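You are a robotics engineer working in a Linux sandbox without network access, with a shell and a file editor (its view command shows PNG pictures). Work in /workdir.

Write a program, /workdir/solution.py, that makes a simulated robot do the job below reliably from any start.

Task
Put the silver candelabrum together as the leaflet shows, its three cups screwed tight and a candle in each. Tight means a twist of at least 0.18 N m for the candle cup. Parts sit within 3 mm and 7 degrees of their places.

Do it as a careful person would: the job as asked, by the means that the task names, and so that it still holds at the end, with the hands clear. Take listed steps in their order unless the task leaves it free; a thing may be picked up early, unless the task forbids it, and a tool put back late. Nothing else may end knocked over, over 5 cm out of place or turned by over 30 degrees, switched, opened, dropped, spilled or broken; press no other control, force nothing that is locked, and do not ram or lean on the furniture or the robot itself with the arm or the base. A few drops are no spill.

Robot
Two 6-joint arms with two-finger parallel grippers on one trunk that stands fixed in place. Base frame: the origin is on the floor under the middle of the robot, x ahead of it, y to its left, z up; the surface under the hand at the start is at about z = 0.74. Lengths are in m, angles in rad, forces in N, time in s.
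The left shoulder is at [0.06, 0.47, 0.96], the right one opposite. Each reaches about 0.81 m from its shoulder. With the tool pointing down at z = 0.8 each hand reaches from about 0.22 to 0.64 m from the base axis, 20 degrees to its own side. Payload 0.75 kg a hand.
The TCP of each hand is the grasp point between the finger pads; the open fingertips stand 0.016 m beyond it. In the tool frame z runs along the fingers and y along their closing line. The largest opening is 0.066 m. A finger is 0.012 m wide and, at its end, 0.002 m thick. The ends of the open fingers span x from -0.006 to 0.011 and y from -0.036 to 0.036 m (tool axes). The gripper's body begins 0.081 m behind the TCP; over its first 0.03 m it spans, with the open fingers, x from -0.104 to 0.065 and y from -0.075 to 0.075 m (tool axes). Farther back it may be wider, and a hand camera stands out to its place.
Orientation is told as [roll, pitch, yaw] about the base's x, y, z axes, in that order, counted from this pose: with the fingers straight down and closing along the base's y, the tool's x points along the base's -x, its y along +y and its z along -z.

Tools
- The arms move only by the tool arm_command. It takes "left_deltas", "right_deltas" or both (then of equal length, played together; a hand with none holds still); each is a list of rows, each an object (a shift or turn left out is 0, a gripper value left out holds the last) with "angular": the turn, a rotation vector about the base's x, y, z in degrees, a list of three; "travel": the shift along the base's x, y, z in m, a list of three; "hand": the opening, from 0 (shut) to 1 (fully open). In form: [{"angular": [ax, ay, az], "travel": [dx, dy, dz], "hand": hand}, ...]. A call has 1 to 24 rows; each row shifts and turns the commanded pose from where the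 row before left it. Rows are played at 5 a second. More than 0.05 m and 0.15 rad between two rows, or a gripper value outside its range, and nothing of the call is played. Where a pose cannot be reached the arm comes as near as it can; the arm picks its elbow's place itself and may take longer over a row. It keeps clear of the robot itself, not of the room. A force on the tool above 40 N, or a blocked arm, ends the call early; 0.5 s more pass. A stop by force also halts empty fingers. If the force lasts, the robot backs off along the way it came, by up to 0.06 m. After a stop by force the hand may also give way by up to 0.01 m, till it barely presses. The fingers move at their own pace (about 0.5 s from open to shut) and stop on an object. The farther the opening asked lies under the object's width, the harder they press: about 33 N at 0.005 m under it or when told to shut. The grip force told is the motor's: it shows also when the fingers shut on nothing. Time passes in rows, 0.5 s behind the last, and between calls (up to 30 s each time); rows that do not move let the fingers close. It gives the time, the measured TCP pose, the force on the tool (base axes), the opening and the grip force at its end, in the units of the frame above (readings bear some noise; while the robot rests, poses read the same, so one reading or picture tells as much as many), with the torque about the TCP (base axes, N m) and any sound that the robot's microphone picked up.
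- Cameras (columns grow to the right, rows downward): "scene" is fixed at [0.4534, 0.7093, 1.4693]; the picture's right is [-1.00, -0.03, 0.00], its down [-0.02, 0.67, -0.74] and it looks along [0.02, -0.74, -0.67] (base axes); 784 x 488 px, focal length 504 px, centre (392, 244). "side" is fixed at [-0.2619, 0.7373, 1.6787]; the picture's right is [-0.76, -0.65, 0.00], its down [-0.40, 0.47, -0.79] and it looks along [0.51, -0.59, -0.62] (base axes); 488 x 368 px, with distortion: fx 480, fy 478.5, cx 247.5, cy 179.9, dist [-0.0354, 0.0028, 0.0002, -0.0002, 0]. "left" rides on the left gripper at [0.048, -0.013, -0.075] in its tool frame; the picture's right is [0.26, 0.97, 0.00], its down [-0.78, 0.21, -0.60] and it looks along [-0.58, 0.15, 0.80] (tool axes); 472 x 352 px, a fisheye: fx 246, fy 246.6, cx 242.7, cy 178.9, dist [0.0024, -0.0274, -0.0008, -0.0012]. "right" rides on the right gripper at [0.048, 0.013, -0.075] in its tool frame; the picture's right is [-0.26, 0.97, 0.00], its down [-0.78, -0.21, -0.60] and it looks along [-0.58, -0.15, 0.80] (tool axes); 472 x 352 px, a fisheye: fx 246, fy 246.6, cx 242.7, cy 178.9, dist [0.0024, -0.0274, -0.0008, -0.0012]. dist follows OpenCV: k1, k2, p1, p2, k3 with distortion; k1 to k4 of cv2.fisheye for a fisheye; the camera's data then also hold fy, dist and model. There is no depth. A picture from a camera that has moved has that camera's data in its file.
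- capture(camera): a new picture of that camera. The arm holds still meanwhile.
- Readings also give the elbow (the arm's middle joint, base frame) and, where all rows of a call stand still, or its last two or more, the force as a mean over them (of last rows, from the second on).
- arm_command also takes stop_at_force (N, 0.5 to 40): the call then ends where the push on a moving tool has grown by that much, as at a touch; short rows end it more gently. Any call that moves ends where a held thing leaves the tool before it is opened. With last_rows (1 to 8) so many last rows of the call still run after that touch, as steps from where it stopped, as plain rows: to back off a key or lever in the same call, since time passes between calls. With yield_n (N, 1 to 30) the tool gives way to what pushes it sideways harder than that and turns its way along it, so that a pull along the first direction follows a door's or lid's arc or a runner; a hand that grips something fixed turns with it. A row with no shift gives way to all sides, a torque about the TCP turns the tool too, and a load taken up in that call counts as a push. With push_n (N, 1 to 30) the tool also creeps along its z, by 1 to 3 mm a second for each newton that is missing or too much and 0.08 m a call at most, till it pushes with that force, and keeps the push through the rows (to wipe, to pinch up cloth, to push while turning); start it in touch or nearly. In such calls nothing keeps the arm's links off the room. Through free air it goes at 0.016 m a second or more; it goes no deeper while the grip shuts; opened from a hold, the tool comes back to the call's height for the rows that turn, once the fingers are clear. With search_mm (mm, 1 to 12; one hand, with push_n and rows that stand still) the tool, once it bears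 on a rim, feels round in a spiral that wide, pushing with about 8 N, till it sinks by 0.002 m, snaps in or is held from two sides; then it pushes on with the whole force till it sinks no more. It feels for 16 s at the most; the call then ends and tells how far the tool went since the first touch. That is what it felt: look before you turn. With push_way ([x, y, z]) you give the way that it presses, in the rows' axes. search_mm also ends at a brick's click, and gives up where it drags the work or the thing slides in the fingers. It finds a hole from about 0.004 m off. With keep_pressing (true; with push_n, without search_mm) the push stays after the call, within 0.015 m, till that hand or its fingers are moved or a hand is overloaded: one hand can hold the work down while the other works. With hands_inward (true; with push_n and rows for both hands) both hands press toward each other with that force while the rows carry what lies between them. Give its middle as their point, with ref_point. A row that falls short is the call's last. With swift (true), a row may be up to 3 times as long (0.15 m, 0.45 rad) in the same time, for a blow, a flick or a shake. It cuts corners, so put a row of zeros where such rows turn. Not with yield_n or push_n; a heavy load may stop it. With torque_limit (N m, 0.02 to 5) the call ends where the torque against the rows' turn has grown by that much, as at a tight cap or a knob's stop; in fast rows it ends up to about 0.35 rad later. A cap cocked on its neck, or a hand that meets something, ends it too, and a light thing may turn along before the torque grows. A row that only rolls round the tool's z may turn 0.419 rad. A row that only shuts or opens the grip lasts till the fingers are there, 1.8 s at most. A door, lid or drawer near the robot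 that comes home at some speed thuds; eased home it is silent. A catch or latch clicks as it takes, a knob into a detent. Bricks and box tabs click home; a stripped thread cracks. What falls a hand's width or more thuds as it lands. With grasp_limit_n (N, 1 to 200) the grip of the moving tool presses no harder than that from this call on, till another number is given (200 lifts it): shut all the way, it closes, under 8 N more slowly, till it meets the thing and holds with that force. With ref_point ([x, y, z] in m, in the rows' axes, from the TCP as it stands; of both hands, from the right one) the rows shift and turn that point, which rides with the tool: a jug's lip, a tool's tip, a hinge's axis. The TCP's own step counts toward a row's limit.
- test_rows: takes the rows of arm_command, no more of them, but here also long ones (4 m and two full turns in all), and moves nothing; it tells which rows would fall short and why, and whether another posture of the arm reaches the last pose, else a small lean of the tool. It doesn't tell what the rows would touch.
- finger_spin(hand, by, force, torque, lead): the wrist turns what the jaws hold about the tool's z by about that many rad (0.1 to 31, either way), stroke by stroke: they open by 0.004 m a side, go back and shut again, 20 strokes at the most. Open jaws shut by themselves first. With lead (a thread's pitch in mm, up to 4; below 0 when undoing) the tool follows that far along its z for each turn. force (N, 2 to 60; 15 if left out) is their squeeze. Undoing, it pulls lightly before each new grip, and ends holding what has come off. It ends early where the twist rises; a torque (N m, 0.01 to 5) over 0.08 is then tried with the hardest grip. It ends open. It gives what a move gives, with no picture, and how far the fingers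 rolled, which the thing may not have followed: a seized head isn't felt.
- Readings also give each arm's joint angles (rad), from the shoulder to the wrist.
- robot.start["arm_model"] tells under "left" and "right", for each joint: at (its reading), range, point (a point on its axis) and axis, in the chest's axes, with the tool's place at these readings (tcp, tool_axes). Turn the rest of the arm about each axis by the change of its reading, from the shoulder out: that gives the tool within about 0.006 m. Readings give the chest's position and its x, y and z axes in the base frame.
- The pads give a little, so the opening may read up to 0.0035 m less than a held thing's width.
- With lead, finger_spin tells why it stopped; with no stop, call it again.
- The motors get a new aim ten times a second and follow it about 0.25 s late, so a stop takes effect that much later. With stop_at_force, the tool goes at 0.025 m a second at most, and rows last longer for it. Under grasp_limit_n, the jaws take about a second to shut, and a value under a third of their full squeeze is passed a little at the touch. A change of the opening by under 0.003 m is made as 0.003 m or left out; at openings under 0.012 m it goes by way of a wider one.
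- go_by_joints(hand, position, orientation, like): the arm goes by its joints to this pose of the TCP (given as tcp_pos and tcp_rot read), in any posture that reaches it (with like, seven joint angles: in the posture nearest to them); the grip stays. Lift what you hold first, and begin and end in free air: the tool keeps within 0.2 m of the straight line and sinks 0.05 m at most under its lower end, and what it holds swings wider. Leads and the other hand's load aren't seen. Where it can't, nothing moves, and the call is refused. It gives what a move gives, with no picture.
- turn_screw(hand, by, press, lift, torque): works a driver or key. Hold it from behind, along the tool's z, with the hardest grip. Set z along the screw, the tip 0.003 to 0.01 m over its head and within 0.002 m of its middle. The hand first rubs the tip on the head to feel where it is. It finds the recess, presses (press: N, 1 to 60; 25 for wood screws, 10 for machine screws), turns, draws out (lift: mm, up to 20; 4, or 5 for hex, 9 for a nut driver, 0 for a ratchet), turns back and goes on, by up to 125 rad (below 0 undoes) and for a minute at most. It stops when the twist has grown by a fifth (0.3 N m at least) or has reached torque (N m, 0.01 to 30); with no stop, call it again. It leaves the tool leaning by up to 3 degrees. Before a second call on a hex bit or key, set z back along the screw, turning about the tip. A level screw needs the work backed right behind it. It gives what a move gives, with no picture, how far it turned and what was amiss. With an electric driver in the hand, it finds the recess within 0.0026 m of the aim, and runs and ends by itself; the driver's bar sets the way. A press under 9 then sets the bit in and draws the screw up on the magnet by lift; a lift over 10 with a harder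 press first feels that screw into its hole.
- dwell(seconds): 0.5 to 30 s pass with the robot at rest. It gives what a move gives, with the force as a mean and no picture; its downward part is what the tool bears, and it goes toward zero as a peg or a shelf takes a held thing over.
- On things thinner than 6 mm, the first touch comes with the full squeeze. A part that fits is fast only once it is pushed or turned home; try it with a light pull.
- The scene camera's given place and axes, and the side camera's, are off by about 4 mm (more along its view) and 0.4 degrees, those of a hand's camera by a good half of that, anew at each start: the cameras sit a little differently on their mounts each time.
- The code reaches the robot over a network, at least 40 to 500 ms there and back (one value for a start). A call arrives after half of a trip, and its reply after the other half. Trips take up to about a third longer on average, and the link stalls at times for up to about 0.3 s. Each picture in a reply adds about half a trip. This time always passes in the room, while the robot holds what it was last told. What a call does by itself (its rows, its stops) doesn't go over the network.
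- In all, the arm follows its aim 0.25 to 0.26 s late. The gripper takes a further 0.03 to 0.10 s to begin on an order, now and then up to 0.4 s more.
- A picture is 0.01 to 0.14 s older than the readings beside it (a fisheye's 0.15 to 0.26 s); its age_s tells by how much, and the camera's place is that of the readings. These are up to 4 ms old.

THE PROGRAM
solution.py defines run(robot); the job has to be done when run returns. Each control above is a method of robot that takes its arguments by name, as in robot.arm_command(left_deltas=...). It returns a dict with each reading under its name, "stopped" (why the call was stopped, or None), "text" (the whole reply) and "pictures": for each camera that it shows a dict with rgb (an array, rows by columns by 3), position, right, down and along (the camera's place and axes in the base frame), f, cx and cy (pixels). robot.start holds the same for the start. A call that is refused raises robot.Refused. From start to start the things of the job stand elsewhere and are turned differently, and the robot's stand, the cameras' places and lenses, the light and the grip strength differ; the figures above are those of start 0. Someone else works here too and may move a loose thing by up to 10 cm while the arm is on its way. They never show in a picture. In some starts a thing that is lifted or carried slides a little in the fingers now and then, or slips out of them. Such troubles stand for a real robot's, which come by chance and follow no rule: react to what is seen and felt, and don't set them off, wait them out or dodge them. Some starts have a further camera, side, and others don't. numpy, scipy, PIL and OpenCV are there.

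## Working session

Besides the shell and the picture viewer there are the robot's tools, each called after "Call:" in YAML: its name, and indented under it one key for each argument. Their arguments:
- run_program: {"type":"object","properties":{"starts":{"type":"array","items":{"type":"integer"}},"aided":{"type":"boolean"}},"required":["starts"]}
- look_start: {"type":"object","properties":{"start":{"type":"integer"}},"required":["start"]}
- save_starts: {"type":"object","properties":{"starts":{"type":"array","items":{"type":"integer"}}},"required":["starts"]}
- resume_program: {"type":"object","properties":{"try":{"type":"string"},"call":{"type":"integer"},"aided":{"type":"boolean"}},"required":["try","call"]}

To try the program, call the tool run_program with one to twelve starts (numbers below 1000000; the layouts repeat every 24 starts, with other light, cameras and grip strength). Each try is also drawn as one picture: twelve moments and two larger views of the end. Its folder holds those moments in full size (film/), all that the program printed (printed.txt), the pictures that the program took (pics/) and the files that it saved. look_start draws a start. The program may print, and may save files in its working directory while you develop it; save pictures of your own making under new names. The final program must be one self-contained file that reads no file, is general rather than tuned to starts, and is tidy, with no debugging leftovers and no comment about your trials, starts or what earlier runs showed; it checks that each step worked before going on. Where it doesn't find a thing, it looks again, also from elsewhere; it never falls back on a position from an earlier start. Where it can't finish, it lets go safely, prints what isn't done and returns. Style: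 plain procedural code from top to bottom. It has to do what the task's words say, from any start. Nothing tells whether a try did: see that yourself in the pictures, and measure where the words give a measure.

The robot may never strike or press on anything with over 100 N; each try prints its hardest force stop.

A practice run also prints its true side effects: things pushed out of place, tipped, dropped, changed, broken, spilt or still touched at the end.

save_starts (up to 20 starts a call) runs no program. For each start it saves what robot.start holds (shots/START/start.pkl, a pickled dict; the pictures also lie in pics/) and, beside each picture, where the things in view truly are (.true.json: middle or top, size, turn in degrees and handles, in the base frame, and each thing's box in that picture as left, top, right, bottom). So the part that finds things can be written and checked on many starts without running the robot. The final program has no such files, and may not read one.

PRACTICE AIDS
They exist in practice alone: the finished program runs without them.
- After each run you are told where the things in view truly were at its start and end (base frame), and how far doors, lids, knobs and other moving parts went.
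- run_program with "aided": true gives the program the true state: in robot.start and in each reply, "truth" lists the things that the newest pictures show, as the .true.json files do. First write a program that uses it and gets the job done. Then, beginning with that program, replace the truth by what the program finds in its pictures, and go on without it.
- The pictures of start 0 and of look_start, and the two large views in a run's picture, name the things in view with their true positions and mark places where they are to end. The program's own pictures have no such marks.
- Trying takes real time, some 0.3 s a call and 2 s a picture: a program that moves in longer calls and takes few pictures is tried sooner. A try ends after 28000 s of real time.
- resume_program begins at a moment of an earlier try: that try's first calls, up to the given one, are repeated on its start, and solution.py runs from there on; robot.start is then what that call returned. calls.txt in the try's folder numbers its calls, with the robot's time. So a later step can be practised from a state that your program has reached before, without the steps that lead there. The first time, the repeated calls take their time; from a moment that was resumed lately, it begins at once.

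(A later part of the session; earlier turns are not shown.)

```bash
cd /workdir; cat dev/src/j_act.py
```

```text
# ---------------------------------------------------------------- getting about and looking closely

NUDGES = 0.003 * np.array([[0, 0, 0], [1, 0, 0], [-1, 0, 0], [0, 1, 0], [0, -1, 0]])


def travel(arm, goal, width, obstacles, held=None):
    """Take an arm to a posture by a clear way; empty fingers open to a width as it starts."""
    corners = None if goal is None else route(arm, read_joints(arm), goal, width, obstacles, held)
    if corners is None:
        raise RuntimeError("the " + arm + " arm has no clear way")
    path = [q for a, b in zip(corners, corners[1:]) for q in joint_line(arm, a, b)]
    follow(arm, path, None if held else width, rest=2, learn=not held or held["kind"] != "foot")


def park(arm):
    if np.abs(read_joints(arm) - parking(arm)).max() > 0.1:
        travel(arm, parking(arm), OPEN, world_now())


def rise_to(arm, z, **options):
    """Lift the tool straight up to a height, or as nearly straight as the arm can."""
    p, axes = tool(arm)
    if z > p[2] + 0.002 and not glide(arm, spot(p, z), axes, 0.012, **options):
        q = read_joints(arm)
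        follow(arm, joint_line(arm, q, raised(arm, q, z - p[2]), 0.012), **options)


def look_at(arm, place, obstacles):
    """Two pictures of a place from different sides."""
    options = []
    for azimuth, lean, distance in itertools.product(HEADINGS, (0.1, 0.45), (0.11, 0.14, 0.17)):
        axes = attitude(azimuth, lean)
        q = joints_for(arm, place - axes @ [-0.02, 0, distance], axes)
        if q is not None:
            options.append((strain(q) + 0.3 * np.abs(q - read_joints(arm)).sum() + 20 * distance, azimuth, q))
    views, used = [], []
    for _, azimuth, q in sorted(options, key=lambda option: option[0]):
        if len(views) < 2 and all(np.cos(azimuth - a) < 0.3 for a in used) and clearance(arm, [q], OPEN, obstacles) > 0.02:
            travel(arm, q, OPEN, obstacles)
            views.append(take_view(arm))
            used.append(azimuth)
    return views


def best_fit(views, kind, poses, freedom, flanks=False):
    """The best of the fits from several starting poses, the earlier ones preferred, and the share of it confirmed."""
    fits = [fit(views, kind, pose, freedom, 0.003, flanks or kind in ("rod", "seat", "candle")) for pose in poses]
    merits = [share * min(count / 20, 1) - 0.02 * (k > 0) for k, (_, share, count) in enumerate(fits)]
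    pose, share, count = fits[int(np.argmax(merits))]
    keep(views, kind, poses[0], pose, share, count)  # dev
    return pose, share * min(count / 20, 1)


def without_held(view, held):
    """A view with the held part blanked out."""
    p, axes = true_pose(view["arm"], view["q"])
    pixels = project(view, p + (held["p"] + surface(held["kind"]) @ held["axes"].T) @ axes.T)
    mask = np.ones(view["clear"].shape, np.uint8)
    columns, rows = np.clip(np.round(pixels).astype(int), 0, np.array(mask.shape[::-1]) - 1).T
    mask[rows, columns] = 0
    return dict(view, clear=view["clear"] * cv2.erode(mask, np.ones((9, 9), np.uint8)))


def check_hold(pick, views):
    """Correct where the held part sits in the fingers, in case it has slid."""
    held, local = pick["held"], []
    for view in views:
        p, axes = true_pose(view["arm"], view["q"])
        local.append(dict(view, origin=(view["origin"] - p) @ axes, axes=axes.T @ view["axes"]))
    kind, pinch = held["kind"], GRIP[held["kind"]][0] * held["axes"][:, 2]
    down = unit(-tool(pick["arm"])[1][2] * [1, 0, 1])
    poses = [(held["p"] + pinch - rot_y(tilt) @ pinch + slide * down, rot_y(tilt) @ held["axes"])
             for slide in (0, 0.003, 0.006) for tilt in (0, 0.12, -0.12)]
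    (p, axes), share = best_fit(local, kind, poses, loose([0.001, 0.0003, 0.001], [0, 0.02, 0], about=pinch))
    note("   hold", mm(p - held["p"]), np.degrees(turn_between(held["axes"], axes)[1]).round(1), round(share, 2))  # dev
    if share > 0.3 and state.get("trust_hold", True):  # dev
        held.update(p=p, axes=axes)


# ---------------------------------------------------------------- taking and setting down

def still_there(arm, part):
    """A part as the hand above it sees it; an error if it is gone, unless a new survey has confirmed its place."""
    view = take_view(arm)
    if part["kind"] == "foot":
        offset = UP * (ROD_TOP - height("rod"))
        poses = [(part["p"] + offset + nudge, part["axes"]) for nudge in NUDGES]
        (p, _), share = best_fit([view], "rod", poses, loose([0.001, 0.001, 0.0005]))
        seen = dict(part, p=p - offset, share=share)
    else:
        seen = max((refit([view], dict(part, p=part["p"] + nudge), 0.003) for nudge in NUDGES),
                   key=lambda option: option["share"] - 10 * gap(option["p"], part["p"]))
        keep([view], part["kind"], (part["p"], part["axes"]), (seen["p"], seen["axes"]), seen["share"], 0)  # dev
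    note("   there", mm(seen["p"] - part["p"]), round(seen["share"], 2))  # dev
    if seen["share"] > 0.25 and gap(seen["p"], part["p"]) < 0.008:
        return seen
    if any(gap(part["p"], place) < 0.005 for place in state["doubted"]):
        return part
    state["doubted"].append(part["p"])
    raise RuntimeError("the " + part["kind"] + " isn't where it was")


def take(part, plan):
    """Pick a part off the table. Returns the grasp as it really is."""
    arm, kind, width = plan["arm"], part["kind"], plan["grip"][3]
    note("take", kind, mm(part["p"]), arm, plan["grip"][0], round(plan["cost"], 1))  # dev
    park(other(arm))
    travel(arm, joints_for(arm, plan["p"] + UP * plan["rise"], plan["axes"], 0.03), plan["open"], world_now())
    seen = ways_up(still_there(arm, part))[plan["way"]]
    pick = grasp(seen, arm, plan["grip"])
    pinch = pick["held"]["p"] + GRIP[kind][0] * pick["held"]["axes"][:, 2]
    come_down(arm, pinch, pick["p"] + pick["axes"] @ pinch, pick["axes"], 0.0008)
    p, axes = tool(arm)
    pick["held"]["p"] += ((pick["p"] + pick["axes"] @ pinch - p) @ axes - pinch) * [1, 0, 1]
    state["open"] = pick["open"]
    gripped = set_fingers(arm, 0, 14 if kind == "candle" else 200)
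    note("   gripped", gripped, state["reply"][arm + "_finger_force"])  # dev
    if not max(width - 0.0075, 0.003) < gripped < width + 0.003:
        raise RuntimeError("the fingers didn't get the " + kind)
    pick.update(width=gripped, source=(seen["p"], seen["axes"]))
    state.update(holding=pick, loose=[other_part for other_part in state["loose"] if other_part is not part])
    rise_to(arm, p[2] + pick["rise"], learn=kind != "foot")
    return pick


def let_go(pick):
    state["holding"] = None
    set_fingers(pick["arm"], pick["open"], 200)


def set_down(pick, p, axes):
    """Stand or lay the held part on the table. Returns the part at its new place."""
    arm, held, kind = pick["arm"], pick["held"], pick["held"]["kind"]
    note("set down", kind, mm(p))  # dev
    obstacles = world_now(state["foot"] if kind == "foot" else None)
    above = holding(held, p + UP * pick["rise"], axes)
    travel(arm, joints_for(arm, *above, 0.03), pick["width"], obstacles, held)
    if kind != "foot":
        check_hold(pick, [take_view(arm)])
        come_down(arm, held["p"], p + UP * 0.003, holding(held, p, axes)[1], 0.002)
    else:
        glide(arm, *holding(held, p + UP * 0.02, axes), 0.008, learn=False)
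    ease_to(arm, held["p"], p - UP * 0.0015, 0.003, learn=False)
    part = {"kind": kind, "p": spot(carried(arm, held["p"]), p[2]), "axes": axes}
    let_go(pick)
    rise_to(arm, above[0][2], rest=2)
    return part


def move_part(part, plan):
    checkpoint()  # dev
    pick = take(part, plan)
    state["loose"].append(set_down(pick, *plan["rest"]))


def move_foot():
    """Carry the foot by its rod to the building site."""
    checkpoint()  # dev
    foot, site = state["foot"], state["sockets"][0]
    obstacles = world_now(foot)
    options = [(pick["cost"] + cost, pick, axes) for pick in pickups(foot, obstacles)
               for cost, axes in [placement(pick, site, np.eye(3), obstacles, pick["rise"])] if cost < np.inf]
    if not options:
        raise RuntimeError("the foot can't be brought within reach")
    _, plan, axes = min(options, key=lambda option: option[0])
    foot = state["foot"] = dict(set_down(take(foot, plan), site, axes), axes=np.eye(3))
    views = look_at(plan["arm"], foot["p"], np.r_[world_now(), [[*foot["p"][:2], 0.02, TABLE, TABLE + ROD_TOP]]])
    (p, _), share = best_fit(views, "foot", [(foot["p"] + 2 * nudge, np.eye(3)) for nudge in NUDGES], loose([0.003, 0.003, 0.0005]))
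    note("   foot", mm(p - site), round(share, 2))  # dev
    if share < 0.3:
        raise RuntimeError("the foot isn't where it was put")
    foot["p"] = spot(p, TABLE)
    set_sockets(p, state["heading"])


# ---------------------------------------------------------------- mounting

def beneath(kind, index):
    """The piece that a part is aimed at, and where it should be."""
    base = state["sockets"][index]
    if kind in ORDER[:5]:
        return "rod", base + UP * (ROD_TOP - height("rod"))
    if kind == "pan" and index:
        return "seat", base + UP * (SEAT["pan"] - 0.013)
    below = ORDER[ORDER.index(kind) - 1]
    return below, base + UP * SEAT[below]


def socket_seen(index, place):
    """Take note of where a socket was seen: the middle one places the foot, an outer one turns the branch."""
    site = state["sockets"][0]
    if index:
        along = (place - site) * (1 if index == 1 else -1)
        set_sockets(site, np.arctan2(along[1], along[0]))
    else:
        set_sockets(place, state["heading"])
        state["foot"]["p"] = state["sockets"][0]


def sight(pick, index, goal):
    """Look at a socket from two sides, past the held part. Returns where the part begins to slide on."""
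    arm, held, kind = pick["arm"], pick["held"], pick["held"]["kind"]
    obstacles, mouth = world_now(), state["sockets"][index] + UP * MOUTH[kind]
    aside = 0.027 * max(0.0, 1 - np.arccos(np.clip(-held["axes"][2, 2], -1, 1)) / 0.52)
    postures = {}
    for swing in np.arange(-1.0, 1.1, 0.2):
        p, axes = holding(held, mouth + UP * HOVER, rot_z(swing) @ goal)
        q = joints_for(arm, p - aside * axes[:, 0], axes)
        if q is not None and clearance(arm, [q], pick["width"], obstacles, held) > 0.006:
            postures[swing] = q
    if not postures:
        raise RuntimeError("no room to look at the place for the " + kind)
    pair = max(itertools.product(postures, repeat=2),
               key=lambda s: min(s[1] - s[0], 1.2) - 0.2 * abs(s[0] + s[1]) - 0.1 * sum(strain(postures[k]) for k in s))
    views = []
    for swing in dict.fromkeys(pair):
        travel(arm, postures[swing], pick["width"], obstacles, held)
        views.append(take_view(arm))
    check_hold(pick, views)
    target, expected = beneath(kind, index)
    nudges, sway = NUDGES, 0.0007
    if index:
        across = np.cross(UP, unit(spot(mouth - state["sockets"][0], 0)))
        nudges = [a * across + b * UP for b in ((0, -0.005, 0.005) if kind == "pan" else (0,)) for a in (0, 0.004, -0.004, 0.008, -0.008)]
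        sway = 0.003
    (p, _), share = best_fit([without_held(view, held) for view in views], target,
                             [(expected + nudge, np.eye(3)) for nudge in nudges], loose([0.003, 0.003, sway]))
    note("   sight", np.round(pair, 1), target, mm(p - expected), round(share, 2))  # dev
    if share > 0.25:
        socket_seen(index, p)
        return mouth + p - expected
    if any(gap(mouth, place) < 0.005 for place in state["doubted"]):
        return mouth
    state["doubted"].append(mouth)
    raise RuntimeError("the place for the " + kind + " isn't where it was")


def put_on(pick, index, goal, mouth):
    """Bring the held part onto a socket's mouth and feel it in. Returns whether it went in."""
    arm, held, kind = pick["arm"], pick["held"], pick["held"]["kind"]
    point, (p, axes) = held["p"], holding(held, mouth + UP * 0.028, goal)
    q = joints_for(arm, p, axes, 0.05)
    if q is None:
        raise RuntimeError("the " + kind + " has turned too far in the fingers")
    follow(arm, joint_line(arm, read_joints(arm), q, 0.025))
    come_down(arm, point, mouth + UP * 0.004, axes, 0.0004)
    sink = 0.0035
    if kind == "pan" and index:
        mouth, sink = spot(mouth, state["sockets"][index][2] + MOUTH[kind]), 0.0145
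    elif kind == "cup":
        beside = mouth + 0.0055 * axes[:, 1]
        line_up(arm, point, beside, 0.001)
        ease_to(arm, point, beside - UP * 0.004, 0.002, learn=False)
        mouth, sink = spot(mouth, carried(arm, point)[2]), 0.0011
        note("   rim", mm(carried(arm, point) - beside))  # dev
        ease_to(arm, point, beside + UP * 0.004)
        line_up(arm, point, mouth)
    return feel_in(arm, point, mouth, sink)


def slide_home(pick, index):
    """Lower a part that is on its socket as far as the hand has room."""
    arm, held, kind = pick["arm"], pick["held"], pick["held"]["kind"]
    obstacles, base = world_now(), state["sockets"][index][2]
    here, (p, axes) = carried(arm, held["p"]), tool(arm)
    low = max(base + MOUTH[kind] - 0.012, base + SEAT[kind])
    for z in np.linspace(low, base + SEAT[kind], int((low - base - SEAT[kind]) / 0.003) + 2):
        q = joints_for(arm, p + UP * (z - here[2]), axes, 0.02)
        if kind not in TRIPLE and (q is None or clearance(arm, [q], pick["open"], obstacles) < 0.002):
            break
        low = z
    while True:
        z = max(low, here[2] - 0.02)
        ease_to(arm, held["p"], spot(here, z), 0.005, learn=False)
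        reached = carried(arm, held["p"])[2]
        note("   slid", mm(reached - base - SEAT[kind]), mm(z - base - SEAT[kind]), mm(carried(arm, held["p"]) - here)[:2])  # dev
        if z == low or reached > here[2] - 0.002:
            break
        here = spot(here, reached)
    if kind in ("nozzle", "candle") and reached > low + 0.0015:
        ease_to(arm, held["p"], spot(here, low - 0.008), 0.002, learn=False)
        note("   pressed", mm(carried(arm, held["p"])[2] - low))  # dev


def find_heading(views, site, guess):
    """The mounted branch's heading, the one nearest to a guess of the two that look alike, and how well it shows."""
    swings = sorted(np.radians(np.arange(-90, 90, 4)), key=abs)
    poses = [(spot(site, TABLE + SEAT["branch"]), rot_z(guess + swing)) for swing in swings]
    (_, axes), share = best_fit(views, "branch", poses, loose([0.0007] * 3, [0.005, 0.02, 0.04], rot_z(guess)))
    return np.arctan2(axes[1, 0], axes[0, 0]), share


def withdraw(pick, index):
    """Let a mounted part go and lift the hand. Returns whether the part is seen on its seat."""
    arm, kind = pick["arm"], pick["held"]["kind"]
    site, place = state["sockets"][0], seated(kind, index)["p"]
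    over_part = tool(arm)[0][2] - carried(arm, pick["held"]["p"])[2]
    let_go(pick)
    if kind == "branch":
        p, axes = tool(arm)
        if pick["grip"][0][0] == "faces":
            glide(arm, p - 0.04 * unit(spot(axes[:, 2], 0)), axes, 0.006)
        rise_to(arm, TABLE + ROD_TOP + 0.06)
        views = look_at(arm, place, np.r_[world_now(), [[*site[:2], 0.115, TABLE, TABLE + ROD_TOP]]])
        heading, share = find_heading(views, site, state["heading"])
        note("   heading", np.degrees([state["heading"], heading]).round(1), round(share, 2))  # dev
        set_sockets(site, heading)
        return share > 0.2
    rise_to(arm, place[2] + over_part + 0.04, rest=2)
    heights = (0, -0.005, 0.005) if kind == "pan" and index else (0,)
    poses = [(place + nudge + UP * h, np.eye(3)) for h in heights for nudge in NUDGES]
    (p, _), share = best_fit([take_view(arm)], kind, poses, loose([0.001, 0.001, 0.002]))
    note("   seated", mm(p - place), round(share, 2))  # dev
    rise_to(arm, max(place[2] + height(kind), state["sockets"][index][2] + ROD_TOP) + 0.04)
    return share > 0.2 and abs(p[2] - place[2]) < 0.004 + 2 * max(heights)


def mount(part, index, plan):
    checkpoint()  # dev
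    kind, goal = part["kind"], plan["goal"]
    pick = take(part, plan)
    for miss in (0, 0.002, -0.002):
        mouth = sight(pick, index, goal)
        across = np.cross(UP, unit(spot(state["sockets"][index] - state["sockets"][0], 0)))
        if put_on(pick, index, goal, mouth + miss * across):
            break
        rise_to(pick["arm"], tool(pick["arm"])[0][2] + HOVER + 0.008)
    else:
        raise RuntimeError("the " + kind + " won't go on")
    if kind == "branch":
        set_sockets(state["sockets"][0], np.arctan2(goal[1, 0], goal[0, 0]))
    state["unsure"] = kind, index
    if kind == "cup":
        screw_on(pick, index)
    else:
        slide_home(pick, index)
    if not withdraw(pick, index):
        note("   NOT SEEN")  # dev
        pass  # dev
    state["done"].append((kind, index))
    state["unsure"] = None


# ---------------------------------------------------------------- screwing

WRIST_RANGE = 2.8
# The twist read at the wrist, friction included, at which a cup is tight with a margin.
TIGHT = 0.245
CUP_PAD = np.array([GRIP["cup"][1], 0, GRIP["cup"][2]])
CUP_OPEN = 0.043


def twist(arm):
    """The torque against tightening; a high one is read again, since the readings are noisy."""
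    readings = [state["reply"][arm + "_ft_torque"][2]]
    while len(readings) < 4 and np.mean(readings) > TIGHT - 0.07 / len(readings):
        readings.append(state["robot"].dwell(seconds=0.5)[arm + "_ft_torque"][2])
    return float(np.mean(readings))


def snug(arm):
    """Turn a gripped cup in small steps until it is tight, slips or runs free. Returns the highest twist felt."""
    peak, width = 0.0, opening(arm)
    for step in range(16):
        if read_joints(arm)[5] > WRIST_RANGE or peak > TIGHT:
            break
        roll(arm, 0.07)
        felt = twist(arm)
        note("     snug", round(read_joints(arm)[5], 3), round(felt, 3), opening(arm), mm(tool(arm)[0]))  # dev
        peak = max(peak, felt)
        if felt < peak - 0.1 or opening(arm) < width - 0.0018 or step > 4 and peak < 0.1:
            break
    return peak


def tighten(arm, index, centre, proud):
    """Turn a cup that stands so far proud of its seat, stroke by stroke, until it is tight. Ends with open fingers."""
    seat, peak, stalls = seated("cup", index)["p"][2], 0.0, 0
    for _ in range(18):
        roll(arm, -WRIST_RANGE - read_joints(arm)[5])
        target = spot(centre, seat + proud + GRIP["cup"][0])
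        if abs(carried(arm, CUP_PAD)[2] - target[2]) > 0.0015:
            ease_to(arm, CUP_PAD, target)
        line_up(arm, CUP_PAD, target, 0.0007)
        if not 0.029 < set_fingers(arm, 0, 200) < 0.037:
            raise RuntimeError("the cup isn't on its thread")
        before = carried(arm, CUP_PAD)
        if stalls and not index:
            command(arm, [{"travel": [0, 0, -0.012]}, {}])
        free = not stalls and roll(arm, 2 * WRIST_RANGE, torque_limit=0.09)
        note("   stroke", free, round(read_joints(arm)[5], 2), state["reply"][arm + "_ft_torque"][2], opening(arm), mm(before - target), mm(carried(arm, CUP_PAD) - target))  # dev
        if free:
            centre = (2 * centre + before + carried(arm, CUP_PAD)) / 4
            proud = max(proud - 0.0009, 0.0)
        else:
            peak = max(peak, snug(arm))
            stalls += peak > 0.15
        set_fingers(arm, CUP_OPEN)
        if not free:
            take_over(arm)
        if peak > TIGHT or stalls == 3:
            break
    if peak < TIGHT - 0.03:
        raise RuntimeError("the cup doesn't get tight")
    state["tight"].add(index)


def screw_on(pick, index):
    """Start a held cup on its thread, turning it about its own axis, and tighten it."""
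    arm, point = pick["arm"], pick["held"]["p"]
    centre = carried(arm, point)
    q = plumb(arm, point, centre - UP * 0.003)
    follow(arm, [trimmed(arm, np.r_[q[:5], angle], point, centre) for angle in np.arange(q[5], WRIST_RANGE, 0.14)], learn=False)
    note("   started", mm(carried(arm, point) - centre), state["reply"][arm + "_ft_torque"][2], opening(arm))  # dev
    state["holding"] = None
    set_fingers(arm, CUP_OPEN)
    tighten(arm, index, centre, 0.0065)
    pick["held"].update(p=CUP_PAD + UP * GRIP["cup"][0])


def retighten(index):
    """Grip a mounted cup anew and turn it until it is tight."""
    checkpoint()  # dev
    cup, obstacles = seated("cup", index), world_now()
    arm = min(ARMS, key=lambda a: gap(SHOULDER[a], cup["p"]))
    axes = attitude(bearing(arm, cup["p"]), 0.0, -WRIST_RANGE + 0.1)
    target = cup["p"] + UP * GRIP["cup"][0]
    note("retighten", index, arm)  # dev
    park(other(arm))
    travel(arm, joints_for(arm, target + UP * 0.05 - axes @ CUP_PAD, axes, 0.05), CUP_OPEN + 0.006, obstacles)
    poses = [(cup["p"] + nudge + UP * h, np.eye(3)) for h in (0, 0.004) for nudge in NUDGES]
    (p, _), share = best_fit([take_view(arm)], "cup", poses, loose([0.002, 0.002, 0.0005 if index in state["tight"] else 0.003]))
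    note("   cup", mm(p - cup["p"]), round(share, 2))  # dev
    if share < 0.25:
        raise RuntimeError("the cup isn't where it was")
    proud = 0.0 if index in state["tight"] else float(np.clip(p[2] - cup["p"][2], 0, 0.007))
    come_down(arm, CUP_PAD, spot(p, target[2] + proud), axes, 0.001)
    tighten(arm, index, p, proud)
    rise_to(arm, target[2] + 0.06)
```

```bash
cd /workdir; cat dev/src/k_main.py dev/src/i_plan.py
```

```text
# ---------------------------------------------------------------- the job

def places_left():
    return [(kind, index) for kind in ORDER for index in sockets(kind) if (kind, index) not in state["done"]]


def look_around():
    """Survey the table and find the foot and the loose parts; what is missing is looked for again from elsewhere."""
    wanted = {"foot": 1} | {kind: n for kind in ORDER if (n := sum(k == kind for k, _ in places_left()))}
    tallest = max((seated(*place)["p"][2] + height(place[0]) for place in state["done"] + [state["unsure"]]
                   if place and place[0] != "branch"), default=0.0)
    views = []
    for offset in ((0, 0, 0, 0, 0, 0), (-0.02, 0.04, 0.01, 15, 0, 0), (-0.01, 0.07, 0.02, -15, 0, 0)):
        for arm in ARMS:
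            views += survey(arm, np.array(offset) + [0, 0, max(tallest - 0.925, 0.0), 0, 0, 0])
        if not state["mat"]:
            for arm in ARMS:
                learn_mat(arm, [view for view in views if view["arm"] == arm])
            calibrate(views)
        parts = find_parts(views, wanted)
        note("found", [(p["kind"], mm(p["p"])[:2].tolist(), round(float(p["axes"][2, 2]), 2), round(p["share"], 2)) for p in parts])  # dev
        missing = [kind for kind, count in wanted.items() for _ in range(count - sum(p["kind"] == kind for p in parts))]
        if state["unsure"] and state["unsure"][0] in missing:
            missing.remove(state["unsure"][0])
            wanted[state["unsure"][0]] -= 1
            state["done"].append(state["unsure"])
        state["unsure"] = None
        if not missing:
            break
    if "foot" in missing:
        raise RuntimeError("the foot isn't to be seen")
    state.update(foot=next(p for p in parts if p["kind"] == "foot"), loose=[p for p in parts if p["kind"] != "foot"])
    state["foot"]["p"][2] = TABLE
    if "room" not in state:
        map_room(views, parts)
    if ("branch", 0) in state["done"]:
        near = best_views(views, state["foot"]["p"] + UP * SEAT["branch"], 6)
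        state["heading"] = find_heading(near, state["foot"]["p"], state["heading"])[0]
    if state["done"]:
        set_sockets(state["foot"]["p"], state["heading"])


def set_up_foot():
    """Clear a building site and stand the foot there."""
    choose_site()
    site = state["sockets"][0]
    note("site", mm(site), np.degrees(state["heading"]), state["busy"])  # dev
    if gap(state["foot"]["p"], site) < 0.025:
        set_sockets(state["foot"]["p"], state["heading"])
        return
    for _ in range(12):
        in_the_way = [p for p in state["loose"] if from_posts(site[None] + UP * 0.01, posts(p), 0.1)[0] < 0.075]
        move = next(filter(None, (next_relay(part, 0) for part in in_the_way)), None)
        if move is None:
            break
        move_part(*move)
    if in_the_way:
        raise RuntimeError("the building site can't be cleared")
    move_foot()


def lay_out(kind):
    """Move the parts of a kind that can't go straight to their sockets to where they can. Returns the pairing."""
    for _ in range(8):
        pairs = assignment(kind)
        move = next(filter(None, (next_relay(part, index) for part, index, plan in pairs if plan["total"] == np.inf)), None)
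        if move is None:
            break
        move_part(*move)
    return pairs


def assemble():
    """Mount what is left, in the leaflet's order."""
    for kind in dict.fromkeys(kind for kind, _ in places_left()):
        lay_out(kind)
    for kind in ORDER:
        while any(k == kind for k, _ in places_left()):
            pairs = lay_out(kind)
            if not pairs or pairs[0][2]["total"] == np.inf:
                raise RuntimeError("a " + kind + " is missing or out of reach")
            mount(*pairs[0])
        if kind == "cup" and not state["checked"]:
            for index in sockets(kind)[::-1]:
                if index == 0 or index not in state["tight"]:
                    retighten(index)
            state["checked"] = True


def make_safe():
    """After a mishap: put back what is held, free the fingers and park."""
    pick = state["holding"]
    for arm in ARMS:
        take_over(arm)
        if np.abs(read_joints(arm) - parking(arm)).max() < 0.1:
            continue
        if pick and pick["arm"] == arm and abs(opening(arm) - pick["width"]) < min(0.005, pick["width"] / 2):
            lowest = carried(arm, pick["held"]["p"])[2]
            rise_to(arm, tool(arm)[0][2] + (0.03 if pick["held"]["kind"] == "foot" else max(TABLE + ROD_TOP + 0.04 - lowest, 0.03)))
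            set_down(pick, *pick["source"])
        else:
            state["holding"] = None
            set_fingers(arm, max(opening(arm), min(state["open"], opening(arm) + 0.015)), 200)
        rise_to(arm, tool(arm)[0][2] + 0.06)
        rise_to(arm, 1.0)
        follow(arm, joint_line(arm, read_joints(arm), parking(arm)), OPEN)


def run(robot):
    state.clear()
    state.update(robot=robot, reply=robot.start, aim={}, mat={}, error={arm: np.zeros(17) for arm in ARMS},
                 pull={arm: np.array([STICTION, -STICTION]) for arm in ARMS}, holding=None, open=OPEN,
                 done=[], unsure=None, tight=set(), checked=False, doubted=[])
    for _ in range(8):
        try:
            make_safe()
            look_around()
            if not state["done"]:
                set_up_foot()
            assemble()
            for arm in ARMS:
                park(arm)
            return
        except (RuntimeError, robot.Refused) as mishap:
            print("Starting over:", mishap)
            note("MISHAP", traceback.format_exc())  # dev
    try:
        make_safe()
    except (RuntimeError, robot.Refused) as mishap:
        print("The hands aren't parked:", mishap)
    print("Not mounted:", [kind for kind, _ in places_left()], "- cups not tight:", 3 - len(state["tight"]))

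# ---------------------------------------------------------------- planning

ORDER = ("collar", "stem", "knop", "branch", "riser", "pan", "cup", "nozzle", "candle")
TRIPLE = ORDER[5:]
# Heights over the foot's underside: where a part ends on the middle socket, and where it begins to slide on.
SEAT = {"collar": 0.026, "stem": 0.042, "knop": 0.090, "branch": 0.117, "riser": 0.126, "pan": 0.152, "cup": 0.154,
        "nozzle": 0.1715, "candle": 0.1735}
ROD_TOP = 0.1635
MOUTH = dict.fromkeys(ORDER, ROD_TOP) | {"branch": 0.1725, "nozzle": 0.190, "candle": 0.1935}
OUTER_DROP = 0.022
# Where a part is gripped: the height on its axis, the place for it on the pads (x and z), and its width there.
GRIP = {"foot": (0.11, 0.003, 0.002, 0.006), "collar": (0.011, 0.003, 0.008, 0.036), "stem": (0.019, 0.003, 0.006, 0.038),
        "knop": (0.0105, 0.003, 0.008, 0.032), "branch": (0.0, 0.003, 0.008, 0.025), "riser": (0.014, 0.003, 0.008, 0.024),
        "pan": (0.0095, 0.003, 0.008, 0.053), "cup": (0.022, 0.0005, 0.007, 0.034), "nozzle": (0.0205, 0.003, 0.008, 0.040),
        "candle": (0.045, 0.003, 0.004, 0.020)}
HOVER = 0.035
HEADINGS = np.radians(np.arange(0, 360, 15))


def sockets(kind):
    return (0, 1, 2) if kind in TRIPLE else (0,)


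def socket_places(site, heading):
    """Where each socket's heights are counted from."""
    along = SPAN * rot_z(heading)[:, 0]
    return [spot(site, TABLE), spot(site, TABLE - OUTER_DROP) + along, spot(site, TABLE - OUTER_DROP) - along]


def set_sockets(site, heading):
    state.update(heading=heading, sockets=socket_places(site, heading))


def seated(kind, index):
    axes = rot_z(state["heading"]) if kind == "branch" else np.eye(3)
    return {"kind": kind, "p": state["sockets"][index] + UP * SEAT[kind], "axes": axes}


def world_now(*without):
    parts = [part for part in state["loose"] + [state["foot"]] if not any(part is w for w in without)]
    return all_posts(parts + [seated(*place) for place in state["done"]])


def world_then(kind, index, part):
    """The obstacles at the time when a part is due on a socket."""
    stage = ORDER.index(kind)
    built = [seated(k, i) for k in ORDER[:stage + 1] for i in sockets(k) if (k, i) != (kind, index)]
    loose_parts = [p for p in state["loose"] if p is not part and ORDER.index(p["kind"]) >= stage]
    return all_posts(built + loose_parts + [dict(state["foot"], p=state["sockets"][0])])


def grips(part):
    """The ways to grip a part: a class, the tool's attitude in the part's axes, the pad point, the width and a cost."""
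    kind = part["kind"]
    _, x, z, width = GRIP[kind]
    pad, options = np.array([x, 0, z]), []
    if kind == "branch":
        for azimuth, swing, roll in itertools.product((90, -90), (0, 20, -20, 35, -35), (90, -90)):
            turned = attitude(*np.radians([azimuth + swing, 90, roll]))
            options.append((("faces", azimuth, swing, roll), turned, np.array([x, 0, 0.0205]), 0.018, abs(swing) / 40))
        for azimuth, lean in itertools.product((0, 20, -20, 160, 180, -160), (0, 15, -15, 30)):
            options.append((("flanks", azimuth, lean), attitude(*np.radians([azimuth, lean])), pad, width, abs(lean) / 30))
    elif upright(part):
        higher = {"cup": 0.008, "candle": 0.014, "riser": 0.005}.get(kind, 0.0)
        for lean, azimuth in itertools.product((0, 20, 35, 45), HEADINGS):
            options.append((("full", lean), attitude(azimuth, np.radians(lean)), pad, width, 0.0))
        for lean, azimuth in itertools.product((35, 40, 45, 50, 55, 60), np.radians(np.arange(-90, 91, 10))):
            turned = part["axes"].T @ attitude(azimuth, np.radians(lean))
            options.append((("tips", lean), turned, np.array([x, 0, 0.0115]) - higher * turned[2], width, 2.5))
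    else:
        for lean, azimuth in itertools.product(range(-175, 181, 5), (0, np.pi)):
            options.append((("lying", lean), attitude(azimuth, np.radians(lean)), pad, width, 0.0))
    return options


def strain(q):
    """How awkward a posture is: near a limit, or so stretched that the joints stick."""
    margin = np.minimum(q - JOINT_LOW, JOINT_HIGH - q)
    return float(np.exp(-margin / [0.2, 0.1, 0.3, 0.2, 0.15, 0.3]) @ [1, 2, 3, 0.5, 1.5, 0.3])


def judge(arm, p, axes, width, obstacles, rise, limit=np.inf):
    """The cost of coming straight down to a pose; infinite if the arm can't, the hand has no room or it passes a limit."""
    joints = [joints_for(arm, p + UP * h, axes) for h in (0, rise)]
    if joints[0] is None or joints[1] is None or np.abs(joints[0] - joints[1]).max() > 0.7:
        return np.inf
    cost = max(map(strain, joints))
    if cost >= limit:
        return np.inf
    room = clearance(arm, np.linspace(*joints, 3), width, obstacles)
    return cost + 2.5 * np.exp(-room / 0.007) + (0.004 / room) ** 2 if room > 0.001 else np.inf


def grasp(part, arm, grip):
    """The tool's pose for a grip on a part, with the fingertips kept off the table, and how the part then sits in it."""
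    _, turned, pad, width, _ = grip
    axes = part["axes"] @ turned
    p = part["p"] + GRIP[part["kind"]][0] * part["axes"][:, 2] - axes @ pad
    lowest = p[2] + min(((FINGER_TIP + [0, width / 2, 0]) * [1, side, 1] @ axes[2]).min() for side in (1, -1))
    p = p + axes[:, 2] * min(lowest - TABLE - 0.0014, 0) / max(-axes[2, 2], 0.5)
    top = posts(part)[:, 4].max()
    return {"arm": arm, "grip": grip, "p": p, "axes": axes, "open": min(width + (0.024 if width < 0.01 else 0.015), OPEN),
            "rise": max(0.04, top + 0.018 - lowest),
            "held": {"kind": part["kind"], "p": (part["p"] - p) @ axes, "axes": turned.T}}


def ways_up(part):
    """A part as it lies, and end for end if that makes no difference to it."""
    if part["kind"] not in ("collar", "knop", "riser") or upright(part):
        return [part]
    return [part, dict(part, p=part["p"] + height(part["kind"]) * part["axes"][:, 2], axes=part["axes"] * [-1, 1, -1])]


def pickups(part, obstacles):
    """The cheapest grasp of each class for each arm."""
    best = {}
    for way, lying in enumerate(ways_up(part)):
        own = posts(part)[2:] if part["kind"] == "foot" else NO_POSTS
        for arm, grip in itertools.product(ARMS, grips(lying)):
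            if (lying["axes"] @ grip[1])[2, 2] > -0.5 or gap(part["p"], SHOULDER[arm]) > 0.82:
                continue
            pick, key = dict(grasp(lying, arm, grip), way=way), (arm, grip[0])
            limit = best[key]["cost"] if key in best else np.inf
            pick["cost"] = grip[4] + judge(arm, pick["p"], pick["axes"], pick["open"], np.r_[obstacles, own], pick["rise"],
                                           limit - grip[4])
            if pick["cost"] < limit:
                best[key] = pick
    return sorted(best.values(), key=lambda pick: pick["cost"])


def holding(held, p, axes):
    """The tool's pose that brings a held part to a pose."""
    tool_axes = axes @ held["axes"].T
    return p - tool_axes @ held["p"], tool_axes


def placement(pick, p, axes, obstacles, rise, extra=lambda heading, pose: 0.0):
    """The cheapest heading at which to bring a held part down to a pose. Returns the cost and the part's axes."""
    best = np.inf, axes
    for heading in HEADINGS:
        turned = rot_z(heading) @ axes
        pose = holding(pick["held"], p, turned)
        cost = judge(pick["arm"], *pose, pick["open"], obstacles, rise, best[0])
        if cost < best[0] and from_posts(pose[0] + UP * rise + in_tool(pick["held"]) @ pose[1].T, obstacles).min() > 0.004:
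            best = min(best, (cost + extra(heading, pose), turned), key=lambda option: option[0])
    return best


def heading_cost(site, heading):
    """How hard the outer sockets are to reach with the fingers straight down, should the branch turn a little."""
    cost = 0.0
    for slip in (-0.35, 0, 0.35):
        for place in socket_places(site, heading + slip)[1:]:
            cost += min(np.exp((gap(place, SHOULDER[arm]) - 0.55) / 0.02) + 0.3 * (arm != state["busy"]) for arm in ARMS)
    return float(cost)


def mounting(pick, index, obstacles):
    """The cost of putting a held part on a socket, and the part's axes as it goes on."""
    kind, arm, base = pick["held"]["kind"], pick["arm"], state["sockets"][index]
    lean = np.degrees(np.arccos(np.clip(-pick["held"]["axes"][2, 2], -1, 1)))
    if kind == "cup" and lean > 8:
        return np.inf, np.eye(3)

    def extra(heading, pose):
        if kind == "branch":
            return heading_cost(base, heading)
        if kind == "cup":
            return 0.3 * abs(joints_for(arm, *pose)[5] + 2.2)
        return 0.02 * abs(lean - 35) if kind in ORDER[:2] else 0.012 * lean

    low = max(SEAT[kind], MOUTH[kind] - 0.02)
    return placement(pick, base + UP * low, np.eye(3), obstacles, MOUTH[kind] + HOVER - low, extra)


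def direct(part, index, known):
    """The cheapest way for one arm to take a part straight to a socket; `known` keeps the mountings worked out so far."""
    obstacles = world_then(part["kind"], index, part)
    best = {"total": np.inf}
    for pick in pickups(part, obstacles):
        if pick["cost"] < best["total"]:
            key = index, pick["arm"], pick["grip"][0]
            if key not in known:
                cost, goal = mounting(pick, index, obstacles)
                known[key] = cost, goal @ pick["held"]["axes"].T
            cost, tool_axes = known[key]
            best = min(best, dict(pick, total=pick["cost"] + cost, goal=tool_axes @ pick["held"]["axes"]), key=lambda p: p["total"])
    return best


def assignment(kind):
    """Pair the loose parts of a kind with its empty sockets. Gives (part, socket, plan) in the order of the sockets."""
    parts, known = [p for p in state["loose"] if p["kind"] == kind], {}
    empty = [i for i in sockets(kind) if (kind, i) not in state["done"]][:len(parts)]
    plans = [{i: direct(part, i, known) for i in empty} for part in parts]

    def cost(k, i):
        return min(plans[k][i]["total"], 20 + gap(parts[k]["p"], state["sockets"][i]))

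    order = min(itertools.permutations(range(len(parts)), len(empty)), key=lambda o: sum(map(cost, o, empty)))
    return [(parts[k], i, plans[k][i]) for k, i in zip(order, empty)]


def free_spots(kind, arm, goal_arm, obstacles):
    """Open places on the mat that one arm can reach, those first that suit the other arm too."""
    spots = plane((0.46, 0.0), (0.22, 0.56), 0.01, TABLE).reshape(-1, 3).astype(float)
    size = 0.03 if kind == "branch" else radius(kind)
    apart = np.hypot(*(spots[:, None, :2] - obstacles[:, :2]).T).T - obstacles[:, 2] - 0.02 * (obstacles[:, 4] > 0.8)
    room = np.minimum(apart.min(1), floor_room(spots)) - size
    own, next_one = (np.linalg.norm((spots - SHOULDER[a])[:, :2], axis=1) for a in (arm, goal_arm))
    cost = 3 * np.exp(-room / 0.025) + np.exp((own - 0.66) / 0.03) + ((next_one - 0.44) / 0.14) ** 2 + 99 * (room < 0.008)
    found = []
    while len(found) < 10 and cost.min() < 20:
        found.append((cost.min(), spots[cost.argmin()]))
        cost[np.linalg.norm(spots - found[-1][1], axis=1) < 0.035] = 99
    return found


def relay(part, index, keep_clear=NO_POSTS):
    """A grasp and a resting pose that bring a part nearer to going on its socket; None if there is none."""
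    kind, known = part["kind"], {}
    now = world_now(part)
    later = np.r_[now, world_then(kind, index, part), keep_clear]
    goal_arm = min(ARMS, key=lambda arm: gap(SHOULDER[arm], state["sockets"][index]))
    picks = pickups(part, now)
    best = {"total": np.inf}
    for arm in {pick["arm"] for pick in picks}:
        goals = ARMS if kind in ORDER[:5] and arm != goal_arm else (goal_arm,)
        for spot_cost, place in sorted((s for goal in goals for s in free_spots(kind, arm, goal, later)), key=lambda s: s[0]):
            if spot_cost > best["total"] or gap(place, part["p"]) < 0.03 and upright(part):
                continue
            p, axes = resting(kind, place, 0.0, np.pi / 2 if kind == "branch" else 0.0)
            options = [(pick["cost"] + cost, pick, turned) for pick in [k for k in picks if k["arm"] == arm][:14]
                       for cost, turned in [placement(pick, p, axes, now, pick["rise"])] if cost < np.inf]
            if options:
                cost, pick, turned = min(options, key=lambda option: option[0])
                before = dict(part)
                part.update(p=p, axes=turned)
                onward = min(direct(part, index, known)["total"], 12 + 20 * gap(place, SHOULDER[goal_arm]))
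                part.update(before)
                best = min(best, dict(pick, total=spot_cost + cost + onward, rest=(p, turned)), key=lambda b: b["total"])
    return best if best["total"] < np.inf else None


def blockers(part):
    """The loose parts in the way of a part's best grasp, nearest first, and the room that this grasp needs."""
    others = [p for p in state["loose"] if p is not part]
    for pick in pickups(part, world_now(part, *others))[:1]:
        q = joints_for(pick["arm"], pick["p"], pick["axes"])
        lane = [[*(pick["p"] - back * pick["axes"][:, 2])[:2], 0.06, TABLE, 0.8] for back in (0, 0.06, 0.12, 0.18)]
        near = [p for p in others if clearance(pick["arm"], [q], pick["open"], posts(p)) < min(
            0.006, clearance(pick["arm"], [q], pick["open"], NO_POSTS))]
        return sorted(near, key=lambda p: gap(p["p"], part["p"])), np.array(lane)
    return [], NO_POSTS


def next_relay(part, index, keep_clear=NO_POSTS, depth=3):
    """The part to move next so that a part gets nearer to its socket, and the plan for that; None if there is none."""
    plan = relay(part, index, keep_clear)
    if plan is not None:
        return part, plan
    in_the_way, lane = blockers(part) if depth else ([], NO_POSTS)
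    for neighbour in in_the_way:
        move = next_relay(neighbour, 0, np.r_[keep_clear, lane], depth - 1)
        if move is not None:
            return move
    return None


def choose_site():
    """Where to build: well within one arm's reach, near the other's, with room around and few parts in the way."""
    foot, parts = state["foot"], state["loose"]
    state["busy"] = min(ARMS, key=lambda arm: sum(gap(p["p"], SHOULDER[arm]) for p in parts if p["kind"] in TRIPLE))
    sites = np.r_[plane((0.4, 0.0), (0.12, 0.3), 0.01, TABLE).reshape(-1, 3), [spot(foot["p"], TABLE)]]
    near, far = (np.linalg.norm((sites - SHOULDER[arm])[:, :2], axis=1) for arm in (state["busy"], other(state["busy"])))
    cost = ((near - 0.47) / 0.03) ** 2 + np.exp((far - 0.63) / 0.03) + 3 * np.exp((0.075 - floor_room(sites)) / 0.01)
    cost += np.exp((0.33 - sites[:, 0]) / 0.02)
    for x, y, r, _, _ in (posts(part)[-1] for part in parts):
        apart = np.linalg.norm(sites[:, :2] - [x, y], axis=1) - r
        cost += 0.6 * (apart < 0.075) + 0.4 * np.exp(-apart / 0.08)
    cost[-1] -= 1.0
    site = sites[cost.argmin()]
    set_sockets(site, min(HEADINGS, key=lambda heading: heading_cost(site, heading)))
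```

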